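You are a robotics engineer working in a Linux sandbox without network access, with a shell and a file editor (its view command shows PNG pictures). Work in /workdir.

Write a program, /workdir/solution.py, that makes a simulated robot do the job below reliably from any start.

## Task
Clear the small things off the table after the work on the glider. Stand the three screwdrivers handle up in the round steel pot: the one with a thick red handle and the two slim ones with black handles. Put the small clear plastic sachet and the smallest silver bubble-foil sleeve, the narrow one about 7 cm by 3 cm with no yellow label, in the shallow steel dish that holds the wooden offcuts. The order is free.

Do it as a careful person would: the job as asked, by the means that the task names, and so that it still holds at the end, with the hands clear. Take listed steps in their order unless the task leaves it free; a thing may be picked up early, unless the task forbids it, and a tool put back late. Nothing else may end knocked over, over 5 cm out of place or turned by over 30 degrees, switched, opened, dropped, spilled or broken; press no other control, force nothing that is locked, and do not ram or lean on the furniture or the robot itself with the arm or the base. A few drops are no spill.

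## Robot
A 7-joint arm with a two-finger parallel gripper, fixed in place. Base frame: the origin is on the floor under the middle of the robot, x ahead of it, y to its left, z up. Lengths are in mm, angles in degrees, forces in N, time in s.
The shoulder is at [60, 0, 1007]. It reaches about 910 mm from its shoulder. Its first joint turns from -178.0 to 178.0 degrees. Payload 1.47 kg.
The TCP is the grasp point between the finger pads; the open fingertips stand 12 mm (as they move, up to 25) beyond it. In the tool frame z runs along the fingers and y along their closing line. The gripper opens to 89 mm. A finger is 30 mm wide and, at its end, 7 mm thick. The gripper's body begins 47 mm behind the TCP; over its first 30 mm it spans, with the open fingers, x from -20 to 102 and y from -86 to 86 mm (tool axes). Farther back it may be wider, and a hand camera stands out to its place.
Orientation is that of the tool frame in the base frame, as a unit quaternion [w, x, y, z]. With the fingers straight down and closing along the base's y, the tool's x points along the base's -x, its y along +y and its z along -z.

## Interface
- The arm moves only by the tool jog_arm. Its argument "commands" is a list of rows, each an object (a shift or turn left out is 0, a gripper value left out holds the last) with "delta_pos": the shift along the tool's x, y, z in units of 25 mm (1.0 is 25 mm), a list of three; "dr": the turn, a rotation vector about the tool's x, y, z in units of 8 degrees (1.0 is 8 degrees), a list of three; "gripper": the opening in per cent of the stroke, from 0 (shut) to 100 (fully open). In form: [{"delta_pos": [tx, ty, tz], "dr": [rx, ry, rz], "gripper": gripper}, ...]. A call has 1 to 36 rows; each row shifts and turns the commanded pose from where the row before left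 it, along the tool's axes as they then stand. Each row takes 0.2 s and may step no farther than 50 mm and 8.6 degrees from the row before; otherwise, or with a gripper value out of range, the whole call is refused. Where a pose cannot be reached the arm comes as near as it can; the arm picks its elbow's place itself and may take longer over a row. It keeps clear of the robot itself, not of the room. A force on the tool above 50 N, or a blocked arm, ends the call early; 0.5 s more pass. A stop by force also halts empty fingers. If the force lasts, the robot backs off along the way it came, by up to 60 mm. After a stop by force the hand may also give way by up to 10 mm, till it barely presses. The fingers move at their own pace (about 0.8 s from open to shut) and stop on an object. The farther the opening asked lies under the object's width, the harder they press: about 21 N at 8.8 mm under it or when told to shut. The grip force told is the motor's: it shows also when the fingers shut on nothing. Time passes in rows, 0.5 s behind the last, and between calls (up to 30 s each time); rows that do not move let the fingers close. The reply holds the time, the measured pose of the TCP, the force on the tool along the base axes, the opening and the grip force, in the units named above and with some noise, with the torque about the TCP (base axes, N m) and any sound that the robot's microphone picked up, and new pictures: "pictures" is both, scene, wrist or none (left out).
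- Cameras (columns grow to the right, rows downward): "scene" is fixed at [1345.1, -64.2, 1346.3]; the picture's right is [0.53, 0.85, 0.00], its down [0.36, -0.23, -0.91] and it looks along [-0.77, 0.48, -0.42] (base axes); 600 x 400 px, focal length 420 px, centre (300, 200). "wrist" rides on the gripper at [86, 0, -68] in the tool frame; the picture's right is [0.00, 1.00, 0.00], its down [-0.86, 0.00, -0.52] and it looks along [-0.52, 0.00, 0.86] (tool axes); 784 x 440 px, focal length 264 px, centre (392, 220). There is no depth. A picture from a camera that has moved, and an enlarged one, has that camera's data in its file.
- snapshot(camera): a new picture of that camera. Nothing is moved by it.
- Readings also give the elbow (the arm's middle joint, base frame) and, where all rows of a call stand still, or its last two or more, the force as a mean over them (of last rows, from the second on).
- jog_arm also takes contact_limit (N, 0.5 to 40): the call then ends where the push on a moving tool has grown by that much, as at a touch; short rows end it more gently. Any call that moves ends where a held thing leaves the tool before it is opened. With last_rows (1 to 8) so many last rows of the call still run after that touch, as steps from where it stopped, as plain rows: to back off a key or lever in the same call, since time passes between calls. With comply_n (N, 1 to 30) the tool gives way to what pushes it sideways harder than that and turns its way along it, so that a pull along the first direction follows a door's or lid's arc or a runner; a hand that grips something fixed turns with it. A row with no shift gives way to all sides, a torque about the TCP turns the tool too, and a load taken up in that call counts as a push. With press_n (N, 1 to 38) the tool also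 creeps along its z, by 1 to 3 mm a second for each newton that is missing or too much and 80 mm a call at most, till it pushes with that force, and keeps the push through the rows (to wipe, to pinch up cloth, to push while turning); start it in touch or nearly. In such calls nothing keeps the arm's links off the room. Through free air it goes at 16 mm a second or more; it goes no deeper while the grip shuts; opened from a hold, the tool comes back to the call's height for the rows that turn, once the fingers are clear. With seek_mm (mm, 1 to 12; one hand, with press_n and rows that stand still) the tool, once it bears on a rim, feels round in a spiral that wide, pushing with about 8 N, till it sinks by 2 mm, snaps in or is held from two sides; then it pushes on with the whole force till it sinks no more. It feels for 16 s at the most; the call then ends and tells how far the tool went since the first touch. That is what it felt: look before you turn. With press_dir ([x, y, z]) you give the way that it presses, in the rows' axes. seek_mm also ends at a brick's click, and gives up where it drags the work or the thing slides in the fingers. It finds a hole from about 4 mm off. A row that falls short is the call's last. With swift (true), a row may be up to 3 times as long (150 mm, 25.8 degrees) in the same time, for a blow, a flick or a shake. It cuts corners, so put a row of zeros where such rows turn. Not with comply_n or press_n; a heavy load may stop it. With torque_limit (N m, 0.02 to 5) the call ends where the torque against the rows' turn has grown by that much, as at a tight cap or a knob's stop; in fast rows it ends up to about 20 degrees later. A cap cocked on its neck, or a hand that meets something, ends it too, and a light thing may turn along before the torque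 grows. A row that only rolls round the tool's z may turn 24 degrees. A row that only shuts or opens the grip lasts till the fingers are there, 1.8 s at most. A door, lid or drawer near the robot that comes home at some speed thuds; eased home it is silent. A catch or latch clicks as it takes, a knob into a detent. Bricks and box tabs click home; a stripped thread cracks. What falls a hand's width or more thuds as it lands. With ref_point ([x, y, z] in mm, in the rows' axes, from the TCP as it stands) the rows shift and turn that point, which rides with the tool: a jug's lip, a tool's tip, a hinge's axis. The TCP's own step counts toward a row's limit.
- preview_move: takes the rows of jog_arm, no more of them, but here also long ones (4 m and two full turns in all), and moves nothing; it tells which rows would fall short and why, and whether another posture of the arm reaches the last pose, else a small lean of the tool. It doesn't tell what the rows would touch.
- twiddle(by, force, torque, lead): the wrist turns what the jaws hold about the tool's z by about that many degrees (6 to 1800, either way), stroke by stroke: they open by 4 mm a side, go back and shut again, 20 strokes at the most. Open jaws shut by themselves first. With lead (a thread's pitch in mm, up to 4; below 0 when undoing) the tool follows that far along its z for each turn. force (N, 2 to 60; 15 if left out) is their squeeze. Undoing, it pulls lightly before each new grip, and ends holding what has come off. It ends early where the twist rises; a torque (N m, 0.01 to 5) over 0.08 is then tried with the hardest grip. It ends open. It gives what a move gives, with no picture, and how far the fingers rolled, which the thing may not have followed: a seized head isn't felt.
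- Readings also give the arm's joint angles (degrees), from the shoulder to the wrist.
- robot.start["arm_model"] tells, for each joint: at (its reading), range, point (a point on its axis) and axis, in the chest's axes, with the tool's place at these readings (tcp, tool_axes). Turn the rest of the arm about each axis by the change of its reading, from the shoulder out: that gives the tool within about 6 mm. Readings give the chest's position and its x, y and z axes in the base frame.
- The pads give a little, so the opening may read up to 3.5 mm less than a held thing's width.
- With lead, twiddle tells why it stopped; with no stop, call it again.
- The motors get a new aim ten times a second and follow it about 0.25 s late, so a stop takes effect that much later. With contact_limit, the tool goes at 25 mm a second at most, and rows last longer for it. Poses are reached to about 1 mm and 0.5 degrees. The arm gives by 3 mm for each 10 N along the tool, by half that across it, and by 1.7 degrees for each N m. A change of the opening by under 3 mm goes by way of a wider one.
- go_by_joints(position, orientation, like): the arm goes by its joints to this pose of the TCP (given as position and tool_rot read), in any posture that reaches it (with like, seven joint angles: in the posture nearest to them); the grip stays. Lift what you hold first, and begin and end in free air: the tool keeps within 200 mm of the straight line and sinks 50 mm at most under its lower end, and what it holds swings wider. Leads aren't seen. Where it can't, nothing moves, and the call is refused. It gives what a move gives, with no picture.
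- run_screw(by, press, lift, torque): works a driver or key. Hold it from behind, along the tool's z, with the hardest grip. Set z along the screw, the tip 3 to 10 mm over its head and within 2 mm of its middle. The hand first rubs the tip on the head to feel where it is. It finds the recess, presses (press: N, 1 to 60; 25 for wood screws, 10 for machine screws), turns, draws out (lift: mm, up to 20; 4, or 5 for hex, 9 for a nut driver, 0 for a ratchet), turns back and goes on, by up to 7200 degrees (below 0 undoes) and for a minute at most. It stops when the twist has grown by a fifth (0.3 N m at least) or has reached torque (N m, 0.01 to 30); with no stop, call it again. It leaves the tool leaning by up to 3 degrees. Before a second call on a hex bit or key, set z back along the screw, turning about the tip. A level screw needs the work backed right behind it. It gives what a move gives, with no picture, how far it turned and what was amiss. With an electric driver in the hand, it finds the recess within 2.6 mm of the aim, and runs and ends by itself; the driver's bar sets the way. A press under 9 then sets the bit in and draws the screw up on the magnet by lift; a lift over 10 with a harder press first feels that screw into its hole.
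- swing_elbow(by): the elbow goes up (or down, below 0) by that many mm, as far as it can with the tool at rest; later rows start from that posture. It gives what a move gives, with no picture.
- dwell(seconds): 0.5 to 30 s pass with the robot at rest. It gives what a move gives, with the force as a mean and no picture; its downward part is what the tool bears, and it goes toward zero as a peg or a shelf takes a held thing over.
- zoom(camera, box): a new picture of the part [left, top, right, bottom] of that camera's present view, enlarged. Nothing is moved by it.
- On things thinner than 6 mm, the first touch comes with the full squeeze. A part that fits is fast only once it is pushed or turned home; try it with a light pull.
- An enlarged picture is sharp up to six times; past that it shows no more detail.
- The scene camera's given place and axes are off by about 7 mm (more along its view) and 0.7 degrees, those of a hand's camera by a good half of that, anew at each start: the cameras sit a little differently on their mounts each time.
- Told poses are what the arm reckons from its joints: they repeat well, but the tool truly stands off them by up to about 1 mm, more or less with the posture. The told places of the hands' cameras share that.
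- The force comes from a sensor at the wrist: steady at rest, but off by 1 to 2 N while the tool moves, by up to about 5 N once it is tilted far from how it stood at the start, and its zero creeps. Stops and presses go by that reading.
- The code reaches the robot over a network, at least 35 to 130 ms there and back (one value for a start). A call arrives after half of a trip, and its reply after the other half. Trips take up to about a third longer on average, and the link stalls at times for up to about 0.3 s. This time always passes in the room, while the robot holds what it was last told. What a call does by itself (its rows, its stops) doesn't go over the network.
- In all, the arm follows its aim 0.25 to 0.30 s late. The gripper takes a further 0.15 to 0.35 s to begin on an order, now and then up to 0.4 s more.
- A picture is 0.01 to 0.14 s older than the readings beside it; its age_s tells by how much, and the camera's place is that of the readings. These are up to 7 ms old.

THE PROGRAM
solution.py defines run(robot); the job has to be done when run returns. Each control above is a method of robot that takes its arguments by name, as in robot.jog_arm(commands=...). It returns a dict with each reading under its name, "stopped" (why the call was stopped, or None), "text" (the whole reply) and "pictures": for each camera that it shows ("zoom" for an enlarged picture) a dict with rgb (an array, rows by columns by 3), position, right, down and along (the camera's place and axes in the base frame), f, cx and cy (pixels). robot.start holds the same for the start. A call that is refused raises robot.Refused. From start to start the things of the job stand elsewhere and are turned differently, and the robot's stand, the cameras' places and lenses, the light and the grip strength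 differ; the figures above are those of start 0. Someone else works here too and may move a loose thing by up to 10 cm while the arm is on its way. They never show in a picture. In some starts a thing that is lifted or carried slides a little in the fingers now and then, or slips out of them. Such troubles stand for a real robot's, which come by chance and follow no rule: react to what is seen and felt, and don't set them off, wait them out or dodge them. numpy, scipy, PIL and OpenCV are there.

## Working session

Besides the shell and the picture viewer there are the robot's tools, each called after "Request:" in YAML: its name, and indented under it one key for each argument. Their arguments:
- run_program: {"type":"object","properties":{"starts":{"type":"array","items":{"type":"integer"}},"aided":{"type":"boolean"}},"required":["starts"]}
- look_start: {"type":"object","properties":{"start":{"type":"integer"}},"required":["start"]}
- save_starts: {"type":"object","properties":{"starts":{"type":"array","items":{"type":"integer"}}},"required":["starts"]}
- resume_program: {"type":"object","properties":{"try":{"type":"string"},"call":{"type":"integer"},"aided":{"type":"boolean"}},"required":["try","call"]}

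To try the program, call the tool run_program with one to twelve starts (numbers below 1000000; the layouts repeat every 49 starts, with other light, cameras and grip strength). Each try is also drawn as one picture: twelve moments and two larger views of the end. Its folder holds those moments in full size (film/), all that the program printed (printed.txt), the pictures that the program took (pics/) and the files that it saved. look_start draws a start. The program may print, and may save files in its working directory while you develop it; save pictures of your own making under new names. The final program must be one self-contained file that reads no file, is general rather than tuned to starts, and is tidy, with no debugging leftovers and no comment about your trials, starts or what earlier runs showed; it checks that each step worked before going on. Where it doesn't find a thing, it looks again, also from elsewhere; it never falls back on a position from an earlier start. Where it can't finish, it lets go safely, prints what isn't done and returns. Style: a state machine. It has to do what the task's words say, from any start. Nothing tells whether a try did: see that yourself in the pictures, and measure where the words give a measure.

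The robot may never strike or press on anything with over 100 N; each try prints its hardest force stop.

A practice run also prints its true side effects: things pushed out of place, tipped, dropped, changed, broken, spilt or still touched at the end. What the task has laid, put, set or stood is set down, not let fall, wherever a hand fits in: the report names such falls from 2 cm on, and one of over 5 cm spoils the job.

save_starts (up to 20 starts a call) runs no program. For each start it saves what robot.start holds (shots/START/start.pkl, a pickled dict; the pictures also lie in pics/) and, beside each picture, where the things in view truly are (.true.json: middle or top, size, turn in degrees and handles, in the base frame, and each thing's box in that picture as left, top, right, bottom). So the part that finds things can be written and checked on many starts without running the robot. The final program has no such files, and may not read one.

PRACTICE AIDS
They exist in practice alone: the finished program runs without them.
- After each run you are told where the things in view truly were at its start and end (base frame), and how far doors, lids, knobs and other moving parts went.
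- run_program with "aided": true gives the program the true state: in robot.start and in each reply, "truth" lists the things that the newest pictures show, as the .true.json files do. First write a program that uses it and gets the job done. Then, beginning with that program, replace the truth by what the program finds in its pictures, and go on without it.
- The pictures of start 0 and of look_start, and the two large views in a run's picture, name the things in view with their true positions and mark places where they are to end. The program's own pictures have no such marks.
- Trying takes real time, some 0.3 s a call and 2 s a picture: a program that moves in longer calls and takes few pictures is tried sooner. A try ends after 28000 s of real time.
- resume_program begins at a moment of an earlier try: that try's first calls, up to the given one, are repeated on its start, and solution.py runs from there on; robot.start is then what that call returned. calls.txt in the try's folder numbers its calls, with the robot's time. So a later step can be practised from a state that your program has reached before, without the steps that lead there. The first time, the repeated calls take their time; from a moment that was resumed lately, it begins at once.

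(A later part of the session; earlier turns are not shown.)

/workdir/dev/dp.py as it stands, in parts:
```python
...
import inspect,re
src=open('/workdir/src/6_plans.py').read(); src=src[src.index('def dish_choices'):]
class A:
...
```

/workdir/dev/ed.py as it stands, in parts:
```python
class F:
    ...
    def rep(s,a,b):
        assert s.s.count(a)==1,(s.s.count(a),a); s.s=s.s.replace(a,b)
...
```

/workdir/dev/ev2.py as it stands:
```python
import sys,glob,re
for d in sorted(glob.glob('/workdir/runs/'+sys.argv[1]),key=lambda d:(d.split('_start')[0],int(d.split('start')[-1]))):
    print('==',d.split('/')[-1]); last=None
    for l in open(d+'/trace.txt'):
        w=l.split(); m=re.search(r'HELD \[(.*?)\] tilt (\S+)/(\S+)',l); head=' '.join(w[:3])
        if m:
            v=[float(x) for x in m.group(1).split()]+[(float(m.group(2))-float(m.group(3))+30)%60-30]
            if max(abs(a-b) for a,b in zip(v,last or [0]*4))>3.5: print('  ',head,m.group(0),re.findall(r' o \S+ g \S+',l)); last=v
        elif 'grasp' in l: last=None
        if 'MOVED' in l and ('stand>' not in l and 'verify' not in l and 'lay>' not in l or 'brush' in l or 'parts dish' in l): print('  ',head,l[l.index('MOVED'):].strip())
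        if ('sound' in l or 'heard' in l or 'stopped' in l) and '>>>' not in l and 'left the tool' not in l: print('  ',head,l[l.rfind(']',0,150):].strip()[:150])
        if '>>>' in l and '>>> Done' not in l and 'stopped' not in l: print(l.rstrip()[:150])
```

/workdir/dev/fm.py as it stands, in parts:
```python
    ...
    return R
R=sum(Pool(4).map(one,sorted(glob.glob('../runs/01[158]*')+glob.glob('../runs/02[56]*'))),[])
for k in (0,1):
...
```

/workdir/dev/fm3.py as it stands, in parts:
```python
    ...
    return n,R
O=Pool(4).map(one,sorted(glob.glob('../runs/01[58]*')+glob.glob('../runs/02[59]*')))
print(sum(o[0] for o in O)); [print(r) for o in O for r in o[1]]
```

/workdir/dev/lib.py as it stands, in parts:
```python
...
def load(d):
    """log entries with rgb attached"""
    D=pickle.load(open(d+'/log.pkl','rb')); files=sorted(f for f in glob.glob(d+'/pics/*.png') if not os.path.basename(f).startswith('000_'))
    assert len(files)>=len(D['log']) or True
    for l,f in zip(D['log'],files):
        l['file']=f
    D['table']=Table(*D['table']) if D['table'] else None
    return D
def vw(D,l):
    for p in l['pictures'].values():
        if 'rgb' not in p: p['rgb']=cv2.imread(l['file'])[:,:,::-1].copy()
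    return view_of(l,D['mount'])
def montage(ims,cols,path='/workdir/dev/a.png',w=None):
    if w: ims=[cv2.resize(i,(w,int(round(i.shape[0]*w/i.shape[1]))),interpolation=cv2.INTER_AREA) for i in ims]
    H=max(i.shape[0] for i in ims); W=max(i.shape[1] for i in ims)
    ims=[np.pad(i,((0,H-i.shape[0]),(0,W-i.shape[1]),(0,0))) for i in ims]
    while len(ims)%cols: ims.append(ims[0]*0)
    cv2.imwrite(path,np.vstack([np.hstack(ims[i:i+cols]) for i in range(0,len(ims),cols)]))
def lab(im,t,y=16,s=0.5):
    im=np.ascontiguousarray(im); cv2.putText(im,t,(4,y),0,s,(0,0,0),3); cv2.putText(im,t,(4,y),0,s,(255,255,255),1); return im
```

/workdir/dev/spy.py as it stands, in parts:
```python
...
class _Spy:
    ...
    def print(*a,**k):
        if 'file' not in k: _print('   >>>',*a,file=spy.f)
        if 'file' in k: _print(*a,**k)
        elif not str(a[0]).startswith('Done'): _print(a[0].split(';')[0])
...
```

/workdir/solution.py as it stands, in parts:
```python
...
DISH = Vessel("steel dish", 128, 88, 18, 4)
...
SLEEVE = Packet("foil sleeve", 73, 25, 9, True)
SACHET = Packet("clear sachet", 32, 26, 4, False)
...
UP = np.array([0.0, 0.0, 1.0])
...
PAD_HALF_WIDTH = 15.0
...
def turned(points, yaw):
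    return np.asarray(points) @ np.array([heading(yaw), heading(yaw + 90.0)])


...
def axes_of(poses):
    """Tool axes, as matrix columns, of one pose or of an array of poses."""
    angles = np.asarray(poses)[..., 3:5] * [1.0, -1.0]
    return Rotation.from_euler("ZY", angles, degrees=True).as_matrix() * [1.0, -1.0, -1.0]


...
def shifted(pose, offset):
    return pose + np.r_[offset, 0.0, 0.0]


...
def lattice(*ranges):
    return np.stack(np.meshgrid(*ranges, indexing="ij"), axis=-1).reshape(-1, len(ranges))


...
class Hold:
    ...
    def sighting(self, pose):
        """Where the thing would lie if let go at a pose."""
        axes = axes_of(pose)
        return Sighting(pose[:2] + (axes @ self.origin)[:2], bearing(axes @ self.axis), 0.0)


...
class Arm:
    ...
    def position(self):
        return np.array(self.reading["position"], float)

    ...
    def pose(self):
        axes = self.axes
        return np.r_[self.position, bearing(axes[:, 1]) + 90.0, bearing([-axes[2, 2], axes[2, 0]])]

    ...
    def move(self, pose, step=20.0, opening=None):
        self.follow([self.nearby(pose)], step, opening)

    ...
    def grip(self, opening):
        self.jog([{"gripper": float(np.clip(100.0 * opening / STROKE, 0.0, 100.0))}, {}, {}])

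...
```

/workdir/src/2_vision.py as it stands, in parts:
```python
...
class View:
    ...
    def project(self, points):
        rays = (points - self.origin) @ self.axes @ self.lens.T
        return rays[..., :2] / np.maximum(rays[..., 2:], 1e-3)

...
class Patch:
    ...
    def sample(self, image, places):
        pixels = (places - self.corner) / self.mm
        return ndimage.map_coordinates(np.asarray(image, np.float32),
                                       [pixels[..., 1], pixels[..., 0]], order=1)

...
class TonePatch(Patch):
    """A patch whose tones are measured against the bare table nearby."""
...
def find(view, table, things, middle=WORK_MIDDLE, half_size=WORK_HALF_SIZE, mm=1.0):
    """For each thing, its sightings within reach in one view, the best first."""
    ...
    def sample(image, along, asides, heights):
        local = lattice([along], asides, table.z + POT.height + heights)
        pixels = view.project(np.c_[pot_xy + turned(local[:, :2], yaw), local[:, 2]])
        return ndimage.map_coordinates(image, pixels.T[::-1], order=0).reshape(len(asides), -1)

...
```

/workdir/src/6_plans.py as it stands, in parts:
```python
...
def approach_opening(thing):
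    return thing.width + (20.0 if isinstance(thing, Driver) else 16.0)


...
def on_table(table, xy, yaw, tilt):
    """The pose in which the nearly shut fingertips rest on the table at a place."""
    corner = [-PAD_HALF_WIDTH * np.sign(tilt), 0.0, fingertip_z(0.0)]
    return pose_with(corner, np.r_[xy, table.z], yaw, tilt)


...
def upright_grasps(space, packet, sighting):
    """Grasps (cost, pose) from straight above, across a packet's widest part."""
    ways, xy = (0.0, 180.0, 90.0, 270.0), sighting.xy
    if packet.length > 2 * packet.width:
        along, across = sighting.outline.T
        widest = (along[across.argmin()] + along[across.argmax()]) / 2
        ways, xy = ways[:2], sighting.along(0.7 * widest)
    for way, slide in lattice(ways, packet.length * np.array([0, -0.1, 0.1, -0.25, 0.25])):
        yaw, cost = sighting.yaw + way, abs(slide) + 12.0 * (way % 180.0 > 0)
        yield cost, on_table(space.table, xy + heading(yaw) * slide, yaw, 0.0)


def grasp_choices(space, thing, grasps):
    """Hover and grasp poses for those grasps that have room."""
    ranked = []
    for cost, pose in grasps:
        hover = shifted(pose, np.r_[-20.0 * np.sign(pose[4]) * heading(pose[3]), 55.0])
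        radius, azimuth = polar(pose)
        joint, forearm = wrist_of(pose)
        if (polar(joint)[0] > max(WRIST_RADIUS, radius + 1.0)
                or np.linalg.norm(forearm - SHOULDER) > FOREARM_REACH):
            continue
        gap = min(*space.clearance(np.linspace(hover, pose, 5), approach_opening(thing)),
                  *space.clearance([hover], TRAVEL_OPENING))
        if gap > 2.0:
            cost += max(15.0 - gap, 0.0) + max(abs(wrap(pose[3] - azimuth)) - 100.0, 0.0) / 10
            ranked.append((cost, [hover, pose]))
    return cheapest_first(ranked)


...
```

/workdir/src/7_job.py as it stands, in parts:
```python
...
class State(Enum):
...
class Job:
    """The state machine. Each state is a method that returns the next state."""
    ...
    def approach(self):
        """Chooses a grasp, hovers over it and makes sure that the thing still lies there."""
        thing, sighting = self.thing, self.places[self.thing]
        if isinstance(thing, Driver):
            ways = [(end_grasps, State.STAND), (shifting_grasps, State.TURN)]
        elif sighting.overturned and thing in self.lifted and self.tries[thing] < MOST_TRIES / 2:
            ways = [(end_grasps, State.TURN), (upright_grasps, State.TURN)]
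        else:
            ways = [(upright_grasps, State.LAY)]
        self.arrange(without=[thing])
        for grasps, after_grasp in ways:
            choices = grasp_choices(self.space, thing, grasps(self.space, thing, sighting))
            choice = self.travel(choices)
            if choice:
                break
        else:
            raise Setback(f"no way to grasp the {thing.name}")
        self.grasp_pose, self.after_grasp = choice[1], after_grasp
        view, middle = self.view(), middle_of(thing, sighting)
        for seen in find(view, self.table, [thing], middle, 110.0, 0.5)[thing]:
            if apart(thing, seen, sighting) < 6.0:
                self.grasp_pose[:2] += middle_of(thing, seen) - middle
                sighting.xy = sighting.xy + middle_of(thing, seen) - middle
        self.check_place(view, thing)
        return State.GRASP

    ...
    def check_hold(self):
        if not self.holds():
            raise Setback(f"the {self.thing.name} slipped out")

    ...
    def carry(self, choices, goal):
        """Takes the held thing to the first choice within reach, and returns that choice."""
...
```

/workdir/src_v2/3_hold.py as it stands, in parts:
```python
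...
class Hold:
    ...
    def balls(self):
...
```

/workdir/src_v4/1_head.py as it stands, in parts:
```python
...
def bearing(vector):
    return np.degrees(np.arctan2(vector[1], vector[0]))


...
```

Request:
run_program:
  starts: [148,150,151]
  aided: true

```text
start 148: the program crashed; ended at 898 s after 689 calls; force stops 0; side effects: prop sleeve tipped; spares bag tipped; picture: runs/031_start148/film.png
truly, at the start (base frame, mm): hex driver middle [554.0, 441.0, 804.0], turned -151.0 degrees; brush pot middle [617.0, 135.0, 840.0], turned -115.0 degrees; foam model stand middle [726.0, 638.0, 943.0], turned -45.0 degrees; precision screwdriver middle [701.0, -24.0, 804.0], turned -171.0 degrees; flat screwdriver middle [457.0, 6.0, 809.0], turned -101.0 degrees; padded propeller sleeve middle [245.0, 546.0, 804.0], turned 111.0 degrees; parts dish middle [361.0, 346.0, 809.0], turned -45.0 degrees; small spares sachet middle [167.0, 386.0, 802.0], turned -136.0 degrees; balsa offcut middle [343.0, 378.0, 810.0], turned -125.0 degrees; balsa offcut middle [358.0, 346.0, 810.0], turned -95.0 degrees; balsa offcut middle [373.0, 315.0, 810.0], turned -65.0 degrees; port aileron middle [524.0, 679.0, 1086.0], turned to 0.0 degrees (shut -18.0, open 18.0)
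truly, at the end (base frame, mm): hex driver middle [619.0, 127.0, 854.0], turned -30.0 degrees; brush pot middle [617.0, 135.0, 840.0], turned -115.0 degrees; foam model stand middle [726.0, 638.0, 943.0], turned -45.0 degrees; precision screwdriver middle [603.0, 135.0, 860.0], turned -119.0 degrees; flat screwdriver middle [623.0, 131.0, 876.0], turned -47.0 degrees; padded propeller sleeve middle [279.0, 399.0, 804.0], turned 93.0 degrees; parts dish middle [361.0, 346.0, 809.0], turned -45.0 degrees; small spares sachet middle [367.0, 301.0, 816.0], turned -104.0 degrees
truly, parts that move: port aileron turns from -18 (shut) to 18 (open) degrees: 0 at the start, 0 to 0 on the way, 0 at the end; starboard aileron turns from -18 (shut) to 18 (open) degrees: 5.5 at the start, 5.5 to 5.5 on the way, 5.5 at the end; checker test button slides from 0 (shut) to 2 (open) mm: -0 at the start, -0 to -0 on the way, -0 at the end; servo tester knob turns from -70 (shut) to 70 (open) degrees: 0 at the start, 0 to 0 on the way, 0 at the end; top table drawer unit drawer slides from 0 (shut) to 445 (open) mm: 0 at the start, 0 to 0 on the way, 0 at the end
inject
stand: the steel pot no longer shows in its place
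inject
stand: the steel-capped black screwdriver slipped out
The steel-capped black screwdriver was not found
inject
lay: the foil sleeve slipped out
approach: no way to grasp the foil sleeve
approach: no way to grasp the foil sleeve
approach: no way to grasp the foil sleeve
inject
lay: the steel dish no longer shows in its place
inject
lay: the clear sachet slipped out
The clear sachet was not found
The clear sachet does not show in the steel dish
The clear sachet was not found
The clear sachet does not show in the steel dish
The clear sachet was not found
The clear sachet does not show in the steel dish
approach: no way to grasp the foil sleeve
approach: no way to grasp the foil sleeve
approach: no way to grasp the foil sleeve
The clear sachet was not found
The clear sachet does not show in the steel dish
The clear sachet was not found
The clear sachet does not show in the steel dish
The clear sachet was not found
The clear sachet does not show in the steel dish
Not done: the foil sleeve was not seen in the steel dish.
Not done: the clear sachet was not seen in the steel dish.
Traceback (most recent call last):
  File "solution.py", line 1573, in run
    _pk.dump(dict(log=spy.log,mount=job.mount,table=job.table and (job.table.z,job.table.tone),clutter=job.space and job.space.obstacles.data-[0,0,job.table.z],edge=job.space and job.space.edge),open('log.pkl','wb'))
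                                                                                                                     ^^^^^^^^^^^^^^^^^^^^^^^^
AttributeError: 'NoneType' object has no attribute 'data'

start 150: the program ran to its end; ended at 580 s after 409 calls; force stops 0; side effects: spares bag tipped; spares bag was dropped, not set down; picture: runs/031_start150/film.png
truly, at the start (base frame, mm): hex driver middle [625.0, 441.0, 804.0], turned -151.0 degrees; brush pot middle [561.0, 220.0, 840.0], turned 177.0 degrees; foam model stand middle [797.0, 638.0, 943.0], turned -45.0 degrees; precision screwdriver middle [812.0, 38.0, 804.0], turned -77.0 degrees; flat screwdriver middle [648.0, -30.0, 809.0], turned 127.0 degrees; padded propeller sleeve middle [360.0, 528.0, 804.0], turned 69.0 degrees; parts dish middle [431.0, 347.0, 809.0], turned -45.0 degrees; small spares sachet middle [296.0, 369.0, 802.0], turned 99.0 degrees; balsa offcut middle [443.0, 315.0, 810.0], turned -65.0 degrees; balsa offcut middle [428.0, 347.0, 810.0], turned -95.0 degrees; balsa offcut middle [414.0, 378.0, 810.0], turned -125.0 degrees; port pushrod middle [709.0, 577.0, 1093.0], slid to -0.0 (shut -3.0, open 3.0); starboard aileron middle [817.0, 452.0, 1086.0], turned to 5.5 degrees (shut -18.0, open 18.0); carbon glider wing middle [720.0, 579.0, 1095.0], turned -45.0 degrees; port aileron middle [595.0, 679.0, 1086.0], turned to 0.0 degrees (shut -18.0, open 18.0)
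truly, at the end (base frame, mm): hex driver middle [562.0, 211.0, 854.0], turned -34.0 degrees; brush pot middle [561.0, 220.0, 840.0], turned 177.0 degrees; foam model stand middle [797.0, 638.0, 943.0], turned -45.0 degrees; precision screwdriver middle [557.0, 231.0, 858.0], turned 159.0 degrees; flat screwdriver middle [573.0, 219.0, 872.0], turned -18.0 degrees; padded propeller sleeve middle [462.0, 352.0, 808.0], turned 119.0 degrees; parts dish middle [433.0, 348.0, 809.0], turned -44.0 degrees; small spares sachet middle [388.0, 365.0, 806.0], turned -151.0 degrees; balsa offcut middle [446.0, 316.0, 810.0], turned -64.0 degrees; balsa offcut middle [430.0, 348.0, 810.0], turned -94.0 degrees; balsa offcut middle [425.0, 383.0, 810.0], turned -111.0 degrees
truly, parts that move: port pushrod slides from -3 (shut) to 3 (open) mm: -0 at the start, -0 to -0 on the way, -0 at the end; starboard aileron turns from -18 (shut) to 18 (open) degrees: 5.5 at the start, 5.5 to 5.5 on the way, 5.5 at the end; port aileron turns from -18 (shut) to 18 (open) degrees: 0 at the start, 0 to 0 on the way, 0 at the end; checker test button slides from 0 (shut) to 2 (open) mm: -0 at the start, -0 to -0 on the way, -0 at the end; charger mode dial turns from -35 (shut) to 35 (open) degrees: -35 at the start, -35 to -35 on the way, -35 at the end; servo tester knob turns from -70 (shut) to 70 (open) degrees: 0 at the start, 0 to 0 on the way, 0 at the end; top table drawer unit drawer slides from 0 (shut) to 445 (open) mm: 0 at the start, 0 to 0 on the way, 0 at the end
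inject
stand: the steel pot no longer shows in its place
inject
stand: the steel-capped black screwdriver slipped out
The steel-capped black screwdriver was not found
stand: stopped in row 8: the held thing left the tool
stand: stopped in row 7: the held thing left the tool
grasp: the red screwdriver no longer shows in its place
inject
lay: the foil sleeve slipped out
inject
lay: the steel dish no longer shows in its place
inject
lay: the clear sachet slipped out
The clear sachet was not found

start 151: the program ran to its end; ended at 649 s after 450 calls; force stops 0; side effects: none; picture: runs/031_start151/film.png
truly, at the start (base frame, mm): hex driver middle [589.0, 476.0, 804.0], turned -151.0 degrees; brush pot middle [670.0, 254.0, 840.0], turned 171.0 degrees; foam model stand middle [761.0, 674.0, 943.0], turned -45.0 degrees; precision screwdriver middle [697.0, -72.0, 804.0], turned 152.0 degrees; flat screwdriver middle [660.0, 130.0, 809.0], turned -44.0 degrees; padded propeller sleeve middle [346.0, 567.0, 804.0], turned 50.0 degrees; parts dish middle [396.0, 382.0, 809.0], turned -45.0 degrees; small spares sachet middle [176.0, 432.0, 802.0], turned -36.0 degrees; balsa offcut middle [378.0, 414.0, 810.0], turned -125.0 degrees; balsa offcut middle [393.0, 382.0, 810.0], turned -95.0 degrees; balsa offcut middle [408.0, 350.0, 810.0], turned -65.0 degrees
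truly, at the end (base frame, mm): hex driver middle [669.0, 245.0, 854.0], turned -38.0 degrees; brush pot middle [670.0, 254.0, 840.0], turned 171.0 degrees; foam model stand middle [761.0, 674.0, 943.0], turned -45.0 degrees; precision screwdriver middle [679.0, 254.0, 858.0], turned -43.0 degrees; flat screwdriver middle [674.0, 250.0, 875.0], turned -48.0 degrees; padded propeller sleeve middle [424.0, 391.0, 808.0], turned 119.0 degrees; parts dish middle [399.0, 384.0, 809.0], turned -44.0 degrees; small spares sachet middle [356.0, 393.0, 806.0], turned 70.0 degrees; balsa offcut middle [411.0, 353.0, 810.0], turned -64.0 degrees; balsa offcut middle [396.0, 384.0, 810.0], turned -94.0 degrees; balsa offcut middle [381.0, 416.0, 810.0], turned -124.0 degrees
truly, parts that move: starboard aileron turns from -18 (shut) to 18 (open) degrees: 5.5 at the start, 5.5 to 5.5 on the way, 5.5 at the end; checker test button slides from 0 (shut) to 2 (open) mm: -0 at the start, -0 to -0 on the way, -0 at the end; port aileron turns from -18 (shut) to 18 (open) degrees: 0 at the start, 0 to 0 on the way, 0 at the end; servo tester knob turns from -70 (shut) to 70 (open) degrees: 0 at the start, 0 to 0 on the way, 0 at the end
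inject
stand: the steel pot no longer shows in its place
inject
stand: the steel-capped black screwdriver slipped out
The steel-capped black screwdriver was not found
inject
lay: the foil sleeve slipped out
The foil sleeve was not found
The foil sleeve does not show in the steel dish
inject
lay: the steel dish no longer shows in its place
The steel dish was not found
inject
lay: the clear sachet slipped out
```

```bash
cd /workdir/dev; sed -i 's/clutter=job.space and job.space.obstacles.data-\[0,0,job.table.z\],//' spy.py; cat > slips.py <<'EOF'
import glob,re,sys
n=0
for d in sorted(glob.glob('/workdir/runs/0*')):
    try: L=open(d+'/trace.txt').read().split('\n')
    except: continue
    if d.split('/')[-1][:3] in ('031',): continue
    if any('lay>' in l for l in L): n+=1
    for i,l in enumerate(L):
        if '>>>' in l and ('slipped' in l or 'left the tool' in l):
            p=L[i-1]; o=re.search(r' o (\S+) g',p)
            if o and float(o.group(1))>5:
                h=re.search(r'HELD.*?/\S+',p); mv=[m for k in L[i:i+8] for m in re.findall(r'MOVED \w+ \w+ (s\w+ \[.*?\] tilt \S+)',k)]
                print(d.split('/')[-1],p.split()[2][:16],'z',p.split()[5],'o',o.group(1),h and h.group(0),mv[:1])
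print(n)
EOF
python3 slips.py; python3 ev2.py '031*' | grep -v '>>>' | grep -E 'sleeve|sachet|lay' | cut -c1-140
```

```text
011_start16 lay>travel z 859.2 o 20.8 HELD [-85 -41 36] tilt 0/0 []
015_start35 lay>travel z 860.9 o 21.1 HELD [77 -25 34] tilt 178/0 []
025_start102 lay>carry>travel z 860.6 o 23.3 HELD [-21 -61 34] tilt 0/1 []
029_start158 lay>carry>travel z 859.9 o 26.0 HELD [-79 -99 35] tilt 0/0 []
029_start170 grasp>shift>move z 855.4 o 20.7 HELD [15 -4 30] tilt 0/0 []
030_start98 grasp>shift>move z 856.1 o 21.9 HELD [-9 3 29] tilt 0/0 []
87
   315 t453 _l>lay>let_go>grip MOVED padded propeller sleeve [0 0 -13] tilt 0 MOVED parts dish [3 2 0] tilt 0
```

```bash
cd /workdir/dev; grep -n -A14 'foil sleeve slipped' ../runs/031_start148/trace.txt | cut -c1-130; cat > /tmp/v.py <<'EOF'
import sys; sys.path.insert(0,'/workdir/dev')
from lib import *
ims=[]
def pics(d):
    T=[l.split() for l in open(d+'/trace.txt') if ' PIC ' in l]; F=sorted(f for f in glob.glob(d+'/pics/*.png') if not os.path.basename(f).startswith('000_')); return list(zip(T,F))
d='../runs/031_start148'; n0=[int(l.split()[0]) for l in open(d+'/trace.txt') if '_l>grip' in l]
P=pics(d); ims+=[f for t,f in P if int(t[0])>n0[0] and 'close' in t[2]][:2]+[f for t,f in P if int(t[0])>n0[1] and 'close' in t[2]][:1]
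P=pics('../runs/031_start150'); ims+=[P[-1][1]]
montage([cv2.imread(f) for f in ims],2,w=600)
EOF
python3 /tmp/v.py
```

```text
166:   >>> lay: the foil sleeve slipped out
167-200 t298 recover>let_go>grip [331.7 395.7 884.0 125.1 -0.1] o 44.3 g 0.1 F [0.0 -0.4 0.0] q [77 8 -22 122 4 50 -72]   
168-201 t301 recover>let_go>shift>move [331.7 395.4 924.4 125.1 -0.1] o 44.3 g 0.0 F [0.3 -0.5 0.0] q [77 5 -22 119 2 56 -71]   
169-203 t305 locate>seek>inspect>go_over>travel [308.0 284.9 1014.2 49.1 25.0] o 59.6 g 0.1 F [-1.6 0.0 0.7] q [58 -39 -8 151 -8 4
170-204   PIC locate>seek>inspect>view 
171-205   PIC locate>seek>inspect>close_view 
172-207 t307 locate>seek>inspect>go_over>travel [281.1 337.9 1013.6 56.9 25.3] o 59.6 g 0.0 F [-1.5 -0.3 0.6] q [63 -33 -6 148 -5 
173-208   PIC locate>seek>inspect>view 
174-210 t309 locate>seek>inspect>go_over>travel [241.8 327.0 1014.9 60.9 24.9] o 59.6 g 0.1 F [-1.7 0.1 0.7] q [66 -39 -5 152 -6 4
175-211   PIC locate>seek>inspect>view 
176-212   PIC locate>seek>inspect>close_view 
177-   >>> approach: no way to grasp the foil sleeve
178-213 t311 recover>let_go>grip [241.8 327.0 1014.8 60.9 24.9] o 59.6 g 0.1 F [-1.3 -0.1 0.7] q [66 -39 -5 152 -6 43 4]   
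179-214 t313 recover>let_go>shift>move [242.1 327.2 1055.3 60.8 24.9] o 59.6 g 0.0 F [-1.5 -0.1 0.5] q [66 -40 -4 146 -5 50 4]   
180-216 t315 locate>seek>inspect>go_over>travel [307.5 285.6 1014.0 49.3 25.0] o 59.6 g 0.0 F [-1.8 -0.1 0.7] q [58 -39 -8 151 -8 
```

View /workdir/dev/a.png

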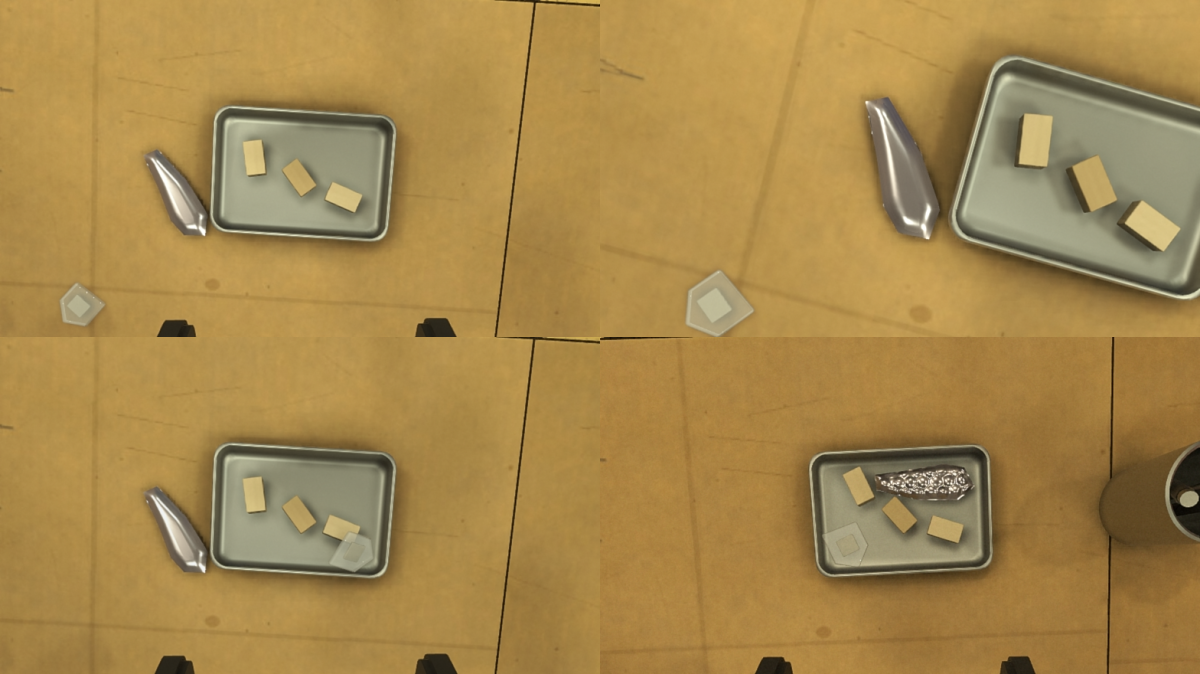

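```bash
cd /workdir; python3 - <<'EOF'
import sys; sys.path.insert(0,'dev')
from ed import F
with F('src/6_plans.py') as f:
    f.rep('''def grasp_choices(space''','''def edge_grasps(space, packet, sighting):
    """Grasps (cost, pose) of any part of a packet, which serve to lay it elsewhere."""
    for skew, slide in lattice(np.arange(0, 360, 15), np.linspace(-0.4, 0.4, 9) * packet.length):
        along, across = turned(sighting.outline, -skew).T
        between = across[np.abs(along - slide) < PAD_HALF_WIDTH]
        if along.min() < slide < along.max() and np.ptp(between) < approach_opening(packet) - 6.0:
            yaw = sighting.yaw + skew
            xy = sighting.xy + turned([slide, (between.min() + between.max()) / 2], yaw)
            yield abs(slide) + np.ptp(between), on_table(space.table, xy, yaw, 0.0)


def grasp_choices(space''')
    f.rep("np.array([0, -0.1, 0.1, -0.25, 0.25])","np.array([0.0, -0.1, 0.1])")
with F('src/7_job.py') as f:
    f.rep("(upright_grasps, State.TURN)]","(edge_grasps, State.TURN)]")
    f.rep("[(upright_grasps, State.LAY)]","[(upright_grasps, State.LAY), (edge_grasps, State.TURN)]")
EOF
cat > dev/inj2.py <<'EOF'

# ======== development: staged mishaps
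ORDER=(SLEEVE,SACHET)
_once=set()
def _first(k):
    if k in _once: return False
    _once.add(k); return True
_lay,_ap=Job.lay,Job.approach
def _rng(s): return np.random.default_rng(int(abs(s.mount[0])*1e4)+len(_once))
def _l(s):
    if _first('drop'+s.thing.name):
        d=s.places[DISH]; r=_rng(s); v=s.arm.position[:2]-d.xy; v/=np.linalg.norm(v); yaw=s.arm.pose[3]+r.uniform(-60,60)
        for k in range(40,140):
            p=np.r_[d.xy+v*k,848,yaw,0]; e=p[:2]+(s.hold.balls[:,:3]@axes_of(p).T)[:,:2]
            if (np.abs(turned(e-d.xy,-d.yaw))-[64,44]).max(1).min()>3: break
        s.carry([[shifted(p,UP*15),p]],'x'); s.arm.move(p,5.); s.arm.grip(45); s.check_hold()
    return _lay(s)
def _a(s):
    if s.thing is SACHET and SACHET in s.lifted and s.tries[SACHET]>2 and _first('flip'): s.places[SACHET].overturned=True
    elif s.thing is SACHET and s.tries[SACHET]==2:
        st=_ap(s); s.after_grasp=State.TURN; return st
    return _ap(s)
Job.lay,Job.approach=_l,_a
EOF
awk 'length>100{print FILENAME": "FNR}' src/*; ./build.sh dev; cat dev/inj2.py >> solution.py; python3 -m py_compile solution.py
```

```text
(no output)
```

Request:
run_program:
  starts: [148,150,151,149]
  aided: true

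```text
start 148: the program ran to its end; ended at 307 s after 209 calls; force stops 0; side effects: spares bag tipped; picture: runs/032_start148/film.png
truly, at the start (base frame, mm): hex driver middle [554.0, 441.0, 804.0], turned -151.0 degrees; brush pot middle [617.0, 135.0, 840.0], turned -115.0 degrees; foam model stand middle [726.0, 638.0, 943.0], turned -45.0 degrees; precision screwdriver middle [701.0, -24.0, 804.0], turned -171.0 degrees; flat screwdriver middle [457.0, 6.0, 809.0], turned -101.0 degrees; padded propeller sleeve middle [245.0, 546.0, 804.0], turned 111.0 degrees; parts dish middle [361.0, 346.0, 809.0], turned -45.0 degrees; small spares sachet middle [167.0, 386.0, 802.0], turned -136.0 degrees; balsa offcut middle [343.0, 378.0, 810.0], turned -125.0 degrees; balsa offcut middle [358.0, 346.0, 810.0], turned -95.0 degrees; balsa offcut middle [373.0, 315.0, 810.0], turned -65.0 degrees; port aileron middle [524.0, 679.0, 1086.0], turned to 0.0 degrees (shut -18.0, open 18.0)
truly, at the end (base frame, mm): hex driver middle [554.0, 441.0, 804.0], turned -151.0 degrees; brush pot middle [617.0, 135.0, 840.0], turned -115.0 degrees; foam model stand middle [726.0, 638.0, 943.0], turned -45.0 degrees; precision screwdriver middle [701.0, -24.0, 804.0], turned -171.0 degrees; flat screwdriver middle [457.0, 6.0, 809.0], turned -101.0 degrees; padded propeller sleeve middle [389.0, 354.0, 808.0], turned 119.0 degrees; parts dish middle [362.0, 349.0, 809.0], turned -45.0 degrees; small spares sachet middle [323.0, 362.0, 806.0], turned 170.0 degrees; balsa offcut middle [373.0, 315.0, 810.0], turned -57.0 degrees; balsa offcut middle [359.0, 349.0, 810.0], turned -95.0 degrees; balsa offcut middle [344.0, 381.0, 810.0], turned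 -125.0 degrees; port aileron middle [524.0, 679.0, 1086.0], turned to 0.0 degrees (shut -18.0, open 18.0); carbon glider wing middle [650.0, 579.0, 1095.0], turned -45.0 degrees
truly, parts that move: port aileron turns from -18 (shut) to 18 (open) degrees: 0 at the start, 0 to 0 on the way, 0 at the end; starboard aileron turns from -18 (shut) to 18 (open) degrees: 5.5 at the start, 5.5 to 5.5 on the way, 5.5 at the end; servo tester knob turns from -70 (shut) to 70 (open) degrees: 0 at the start, 0 to 0 on the way, 0 at the end; top table drawer unit drawer slides from 0 (shut) to 445 (open) mm: 0 at the start, 0 to 0 on the way, 0 at the end
lay: the foil sleeve slipped out
lay: the clear sachet slipped out

start 150: the program ran to its end; ended at 301 s after 201 calls; force stops 0; side effects: spares bag tipped; picture: runs/032_start150/film.png
truly, at the start (base frame, mm): hex driver middle [625.0, 441.0, 804.0], turned -151.0 degrees; brush pot middle [561.0, 220.0, 840.0], turned 177.0 degrees; foam model stand middle [797.0, 638.0, 943.0], turned -45.0 degrees; precision screwdriver middle [812.0, 38.0, 804.0], turned -77.0 degrees; flat screwdriver middle [648.0, -30.0, 809.0], turned 127.0 degrees; padded propeller sleeve middle [360.0, 528.0, 804.0], turned 69.0 degrees; parts dish middle [431.0, 347.0, 809.0], turned -45.0 degrees; small spares sachet middle [296.0, 369.0, 802.0], turned 99.0 degrees; balsa offcut middle [443.0, 315.0, 810.0], turned -65.0 degrees; balsa offcut middle [428.0, 347.0, 810.0], turned -95.0 degrees; balsa offcut middle [414.0, 378.0, 810.0], turned -125.0 degrees; port pushrod middle [709.0, 577.0, 1093.0], slid to -0.0 (shut -3.0, open 3.0); starboard aileron middle [817.0, 452.0, 1086.0], turned to 5.5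 degrees (shut -18.0, open 18.0); carbon glider wing middle [720.0, 579.0, 1095.0], turned -45.0 degrees; port aileron middle [595.0, 679.0, 1086.0], turned to 0.0 degrees (shut -18.0, open 18.0)
truly, at the end (base frame, mm): hex driver middle [625.0, 441.0, 804.0], turned -151.0 degrees; brush pot middle [561.0, 220.0, 840.0], turned 177.0 degrees; foam model stand middle [797.0, 638.0, 943.0], turned -45.0 degrees; precision screwdriver middle [812.0, 38.0, 804.0], turned -77.0 degrees; flat screwdriver middle [648.0, -30.0, 809.0], turned 127.0 degrees; padded propeller sleeve middle [462.0, 357.0, 808.0], turned 120.0 degrees; parts dish middle [437.0, 350.0, 809.0], turned -43.0 degrees; small spares sachet middle [400.0, 360.0, 806.0], turned 173.0 degrees; balsa offcut middle [447.0, 314.0, 810.0], turned -45.0 degrees; balsa offcut middle [431.0, 350.0, 810.0], turned -102.0 degrees; balsa offcut middle [418.0, 381.0, 810.0], turned -123.0 degrees
truly, parts that move: port pushrod slides from -3 (shut) to 3 (open) mm: -0 at the start, -0 to -0 on the way, -0 at the end; starboard aileron turns from -18 (shut) to 18 (open) degrees: 5.5 at the start, 5.5 to 5.5 on the way, 5.5 at the end; port aileron turns from -18 (shut) to 18 (open) degrees: 0 at the start, 0 to 0 on the way, 0 at the end; servo tester knob turns from -70 (shut) to 70 (open) degrees: 0 at the start, 0 to 0 on the way, 0 at the end; top table drawer unit drawer slides from 0 (shut) to 445 (open) mm: 0 at the start, 0 to 0 on the way, 0 at the end
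lay: the foil sleeve slipped out
lay: the clear sachet slipped out

start 151: the program ran to its end; ended at 283 s after 208 calls; force stops 0; side effects: none; picture: runs/032_start151/film.png
truly, at the start (base frame, mm): hex driver middle [589.0, 476.0, 804.0], turned -151.0 degrees; brush pot middle [670.0, 254.0, 840.0], turned 171.0 degrees; foam model stand middle [761.0, 674.0, 943.0], turned -45.0 degrees; precision screwdriver middle [697.0, -72.0, 804.0], turned 152.0 degrees; flat screwdriver middle [660.0, 130.0, 809.0], turned -44.0 degrees; padded propeller sleeve middle [346.0, 567.0, 804.0], turned 50.0 degrees; parts dish middle [396.0, 382.0, 809.0], turned -45.0 degrees; small spares sachet middle [176.0, 432.0, 802.0], turned -36.0 degrees; balsa offcut middle [378.0, 414.0, 810.0], turned -125.0 degrees; balsa offcut middle [393.0, 382.0, 810.0], turned -95.0 degrees; balsa offcut middle [408.0, 350.0, 810.0], turned -65.0 degrees
truly, at the end (base frame, mm): hex driver middle [589.0, 476.0, 804.0], turned -151.0 degrees; brush pot middle [670.0, 254.0, 840.0], turned 171.0 degrees; foam model stand middle [761.0, 674.0, 943.0], turned -45.0 degrees; precision screwdriver middle [697.0, -72.0, 804.0], turned 152.0 degrees; flat screwdriver middle [660.0, 130.0, 809.0], turned -44.0 degrees; padded propeller sleeve middle [424.0, 388.0, 808.0], turned 114.0 degrees; parts dish middle [394.0, 388.0, 809.0], turned -48.0 degrees; small spares sachet middle [356.0, 406.0, 806.0], turned -24.0 degrees; balsa offcut middle [404.0, 356.0, 810.0], turned -68.0 degrees; balsa offcut middle [394.0, 387.0, 810.0], turned -88.0 degrees; balsa offcut middle [379.0, 422.0, 810.0], turned -129.0 degrees
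truly, parts that move: starboard aileron turns from -18 (shut) to 18 (open) degrees: 5.5 at the start, 5.5 to 5.5 on the way, 5.5 at the end; port aileron turns from -18 (shut) to 18 (open) degrees: 0 at the start, 0 to 0 on the way, 0 at the end; servo tester knob turns from -70 (shut) to 70 (open) degrees: 0 at the start, 0 to 0 on the way, 0 at the end
lay: the foil sleeve slipped out
lay: the clear sachet slipped out
grasp: the clear sachet is not between the fingers
grasp: the clear sachet is not between the fingers

start 149: the program ran to its end; ended at 269 s after 190 calls; force stops 0; side effects: spares bag tipped; picture: runs/032_start149/film.png
truly, at the start (base frame, mm): hex driver middle [654.0, -80.0, 804.0], turned 164.0 degrees; brush pot middle [536.0, -282.0, 840.0], turned 4.0 degrees; foam model stand middle [915.0, -63.0, 943.0], turned -90.0 degrees; precision screwdriver middle [595.0, -476.0, 804.0], turned -137.0 degrees; flat screwdriver middle [377.0, -329.0, 809.0], turned 35.0 degrees; padded propeller sleeve middle [458.0, 176.0, 804.0], turned -54.0 degrees; parts dish middle [450.0, -10.0, 809.0], turned -90.0 degrees; small spares sachet middle [364.0, 198.0, 802.0], turned 68.0 degrees; balsa offcut middle [436.0, -41.0, 810.0], turned -110.0 degrees; balsa offcut middle [448.0, -8.0, 810.0], turned -140.0 degrees; balsa offcut middle [460.0, 25.0, 810.0], turned -170.0 degrees; starboard aileron middle [798.0, -209.0, 1086.0], turned to 5.5 degrees (shut -18.0, open 18.0)
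truly, at the end (base frame, mm): hex driver middle [654.0, -80.0, 804.0], turned 164.0 degrees; brush pot middle [536.0, -282.0, 840.0], turned 4.0 degrees; foam model stand middle [915.0, -63.0, 943.0], turned -90.0 degrees; precision screwdriver middle [595.0, -476.0, 804.0], turned -137.0 degrees; flat screwdriver middle [377.0, -329.0, 809.0], turned 35.0 degrees; padded propeller sleeve middle [476.0, -28.0, 808.0], turned 74.0 degrees; parts dish middle [452.0, -11.0, 809.0], turned -89.0 degrees; small spares sachet middle [433.0, 28.0, 806.0], turned 122.0 degrees; balsa offcut middle [450.0, -9.0, 810.0], turned -139.0 degrees; balsa offcut middle [462.0, 24.0, 810.0], turned -169.0 degrees; balsa offcut middle [439.0, -42.0, 810.0], turned -109.0 degrees; port aileron middle [801.0, 109.0, 1086.0], turned to 0.0 degrees (shut -18.0, open 18.0); carbon glider wing middle [819.0, -50.0, 1095.0], turned -90.0 degrees; starboard servo lead middle [837.0, -88.0, 1093.0]; starboard aileron middle [798.0, -209.0, 1086.0], turned to 5.5 degrees (shut -18.0, open 18.0); padded wing sleeve middle [716.0, -24.0, 806.0], turned -90.0 degrees
truly, parts that move: starboard aileron turns from -18 (shut) to 18 (open) degrees: 5.5 at the start, 5.5 to 5.5 on the way, 5.5 at the end; port aileron turns from -18 (shut) to 18 (open) degrees: 0 at the start, 0 to 0 on the way, 0 at the end; servo tester knob turns from -70 (shut) to 70 (open) degrees: 0 at the start, 0 to 0 on the way, 0 at the end
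lay: the foil sleeve slipped out
lay: the clear sachet slipped out
```

```bash
cd /workdir/dev; cat > so.py <<'EOF'
from lib import *
from multiprocessing import Pool
def one(d):
    R=[]
    try: D=load(d)
    except Exception: return R
    T=D['table']
    for l in D['log']:
        t=[t for t in l['truth'] if t['name']=='small spares sachet']
        if 'close' not in l['where'] or l['thing']!='clear sachet' or not t or t[0]['centre'][2]>804: continue
        v=vw(D,l); c=np.array(t[0]['centre'])
        if abs(v.project(c)[0]/v.rgb.shape[1]-.5)>.08: continue
        f=find(v,T,[SACHET],c[:2],61.,.5)[SACHET]
        if not f: continue
        p=TonePatch(v,T,4.,f[0].xy,25.,.25); g=lattice(np.arange(-3,3.1,.5),np.arange(-3,3.1,.5))+f[0].xy; ring=f[0].xy+turned(.78*f[0].outline,f[0].yaw)
        R.append((d[8:].replace('_start','s'),t[0]['tilt'],[np.median(p.sample(m,q)) for q in (g,ring) for m in (p.grey,p.light)],p.rgb[:,:,::-1].astype(np.uint8)))
    return R
R=sum(Pool(4).map(one,sorted(glob.glob('../runs/01[158]*')+glob.glob('../runs/02[59]*')+glob.glob('../runs/03[2-9]*'))),[])
np.set_printoptions(precision=2)
F=lambda r:[*r[2],r[2][0]-r[2][2],r[2][1]-r[2][3],r[2][0]/r[2][2]]
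U=np.array([F(r) for r in R if r[1]<90]); print(len(U)); print(np.percentile(U,[0,3,50,97,100],axis=0))
for r in R:
    if r[1]>90: print(r[0],np.array(F(r)))
montage([lab(r[3],f'{r[0]} {r[1]}') for r in R if r[0][:3]>='032'][:21],7)
EOF
python3 so.py; python3 ev2.py '032*' | cut -c1-140 | grep -v '>>>' | grep -v 'lay>let_go' | head -40
```

```text
73
[[ 0.57  0.02  0.41 -0.08  0.1   0.05  1.21]
 [ 0.57  0.02  0.43 -0.05  0.11  0.06  1.23]
 [ 0.59  0.06  0.46 -0.01  0.13  0.07  1.29]
 [ 0.61  0.12  0.48  0.04  0.16  0.09  1.37]
 [ 0.61  0.13  0.5   0.06  0.17  0.1   1.41]]
032s148 [0.59 0.08 0.46 0.   0.12 0.08 1.27]
032s149 [ 0.58  0.04  0.44 -0.04  0.14  0.08  1.33]
032s150 [ 0.58  0.07  0.45 -0.01  0.13  0.09  1.28]
== 032_start148
   48 t73 _l>grip HELD [1 -3 22] tilt 0/0 [' o 44.3 g 0.0']
   71 t104 turn>set_down>carry>travel HELD [2 4 0] tilt 1/0 [' o 24.8 g 10.9']
   120 t180 grasp>shift>move HELD [4 3 -0] tilt 0/0 [' o 28.8 g 16.4']
   124 t185 _l>grip HELD [2 2 22] tilt 0/1 [' o 44.7 g 0.0']
   145 t212 grasp>shift>move HELD [4 1 -1] tilt 0/0 [' o 28.8 g 16.6']
   172 t252 turn>set_down>carry>travel HELD [-2 -1 -2] tilt 104/76 [' o 27.9 g 16.1']
   175 t257 turn>set_down>let_go>grip MOVED small spares sachet [-15 14 -19] tilt 180
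== 032_start149
   48 t71 _l>grip HELD [1 -3 23] tilt 0/0 [' o 44.9 g 0.2']
   109 t152 _l>grip HELD [0 -0 23] tilt 0/0 [' o 44.9 g 0.1']
   156 t220 turn>set_down>carry>travel HELD [-1 -1 -2] tilt 104/76 [' o 27.9 g 15.9']
   159 t225 turn>set_down>let_go>grip MOVED small spares sachet [17 -9 -19] tilt 180
   175 t249 grasp>shift>move HELD [4 -1 0] tilt 180/0 [' o 28.9 g 16.4']
== 032_start150
   48 t73 _l>grip HELD [1 3 23] tilt 0/0 [' o 44.9 g 0.0']
   68 t98 grasp>grip MOVED padded propeller sleeve [-3 1 0] tilt 1
   123 t184 _l>grip HELD [-0 -0 22] tilt 0/0 [' o 44.9 g 0.0']
   149 t218 turn>set_down>let_go>grip MOVED small spares sachet [3 1 0] tilt 0
   167 t250 turn>set_down>carry>travel HELD [-1 -1 -1] tilt 104/76 [' o 28.1 g 15.8']
   170 t255 turn>set_down>let_go>grip MOVED small spares sachet [18 3 -19] tilt 180
   186 t280 grasp>shift>move HELD [5 -0 1] tilt 179/0 [' o 28.7 g 16.5']
== 032_start151
   48 t76 _l>grip HELD [-1 -1 22] tilt 0/0 [' o 44.5 g 0.1']
   101 t146 _l>grip HELD [-1 -0 22] tilt 0/0 [' o 44.8 g 0.2']
   192 t260 grasp>grip MOVED small spares sachet [2 3 0] tilt 0
   193 t262 grasp>shift>move HELD [3 -4 -1] tilt 0/0 [' o 33.3 g 25.6']
   198 t272 _l>lay>touch_down>feel HELD [2 -5 -3] tilt 11/0 [' o 33.3 g 24.8']
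```

View /workdir/dev/a.png

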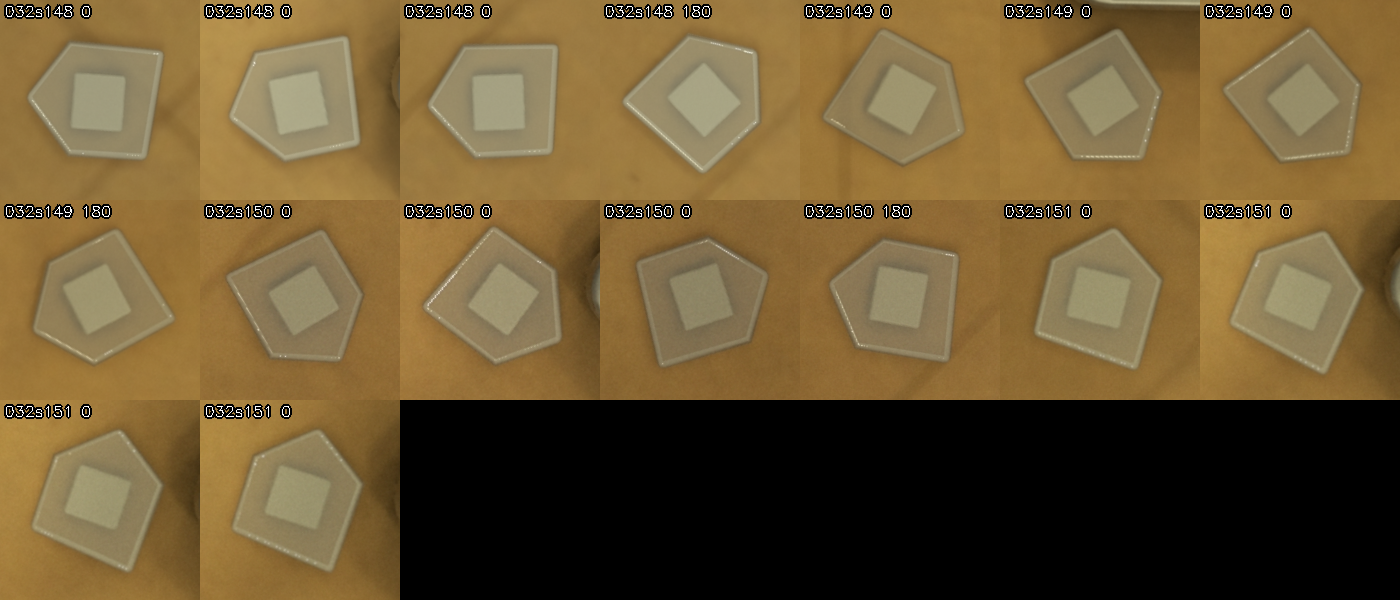

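```bash
cd /workdir/dev; sed -e 's/p.rgb\[:,:,::-1\].astype(np.uint8))/f[0].outline)/' -e '/^np.set_printoptions/,$d' so.py > so2.py; cat >> so2.py <<'EOF'
def pm(o,f):
    A=np.arange(0,360,2); new,old=(np.interp(A,bearing(x.T),np.linalg.norm(x,axis=1),period=360) for x in (o,f))
    return [min(np.std(np.roll(p,n)-old) for n in range(180)) for p in (new,new[::-1])]
np.set_printoptions(precision=2)
U=[r for r in R if r[1]<90]; V=np.array([pm(a[3],b[3]) for a,b in zip(U,U[1:])]); print(np.percentile(np.c_[V,V[:,1]/V[:,0]],[0,3,50,97,100],axis=0))
for r in R:
    if r[1]>90: print(r[0],np.array(pm(r[3],[u for u in U if u[0]==r[0]][0][3])))
print(Counter(tuple(np.ptp(r[3],axis=0).round().astype(int).tolist()) for r in R))
EOF
python3 so2.py; awk '$1>=100 && $1<=195 || />>>/' ../runs/032_start151/trace.txt | grep -E 'grasp>grip|>>>|set_down>let_go>grip' | cut -c1-100
```

```text
[[0.14 0.67 3.1 ]
 [0.16 0.69 3.22]
 [0.18 0.73 3.98]
 [0.22 0.77 4.53]
 [0.24 0.79 5.16]]
032s148 [0.76 0.17]
032s149 [0.69 0.15]
032s150 [0.72 0.19]
Counter({(33, 29): 70, (33, 28): 4, (34, 29): 2})
   >>> lay: the foil sleeve slipped out
   >>> lay: the clear sachet slipped out
115 t161 grasp>grip [304.0 403.3 880.0 24.2 0.2] o 41.9 g 0.2 F [0.0 0.2 0.2] q [31 7 28 124 -4 49 3
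121 t170 grasp>grip [304.4 402.7 829.0 24.4 0.0] o 26.9 g 0.1 F [0.1 -0.1 1.2] q [32 13 27 127 -10 4
122 t172 grasp>grip [304.4 402.8 829.5 24.4 0.0] o 20.8 g 0.5 F [0.0 0.4 1.1] q [32 13 27 127 -10 42
   >>> grasp: the clear sachet is not between the fingers
136 t187 grasp>grip [302.5 404.5 879.2 -11.5 0.0] o 41.9 g 0.1 F [0.6 0.1 0.2] q [19 9 41 124 -8 50 
142 t197 grasp>grip [302.5 404.5 828.9 -11.3 0.5] o 29.6 g 0.4 F [-0.4 -0.7 5.7] q [22 15 38 127 -14
143 t198 grasp>grip [302.4 404.5 829.2 -11.2 0.4] o 23.7 g 0.0 F [-0.4 -1.4 7.4] q [22 15 38 127 -14
   >>> grasp: the clear sachet is not between the fingers
186 t251 grasp>grip [302.1 403.6 879.3 18.5 0.0] o 41.6 g 0.1 F [-0.1 -0.2 0.4] q [31 7 29 125 -5 49
192 t260 grasp>grip [302.4 402.7 825.7 18.5 0.0] o 33.3 g 25.6 F [0.3 -0.5 0.3] q [32 14 27 127 -9 4
   >>> Done: the foil sleeve is in the steel dish.
   >>> Done: the clear sachet is in the steel dish.
```

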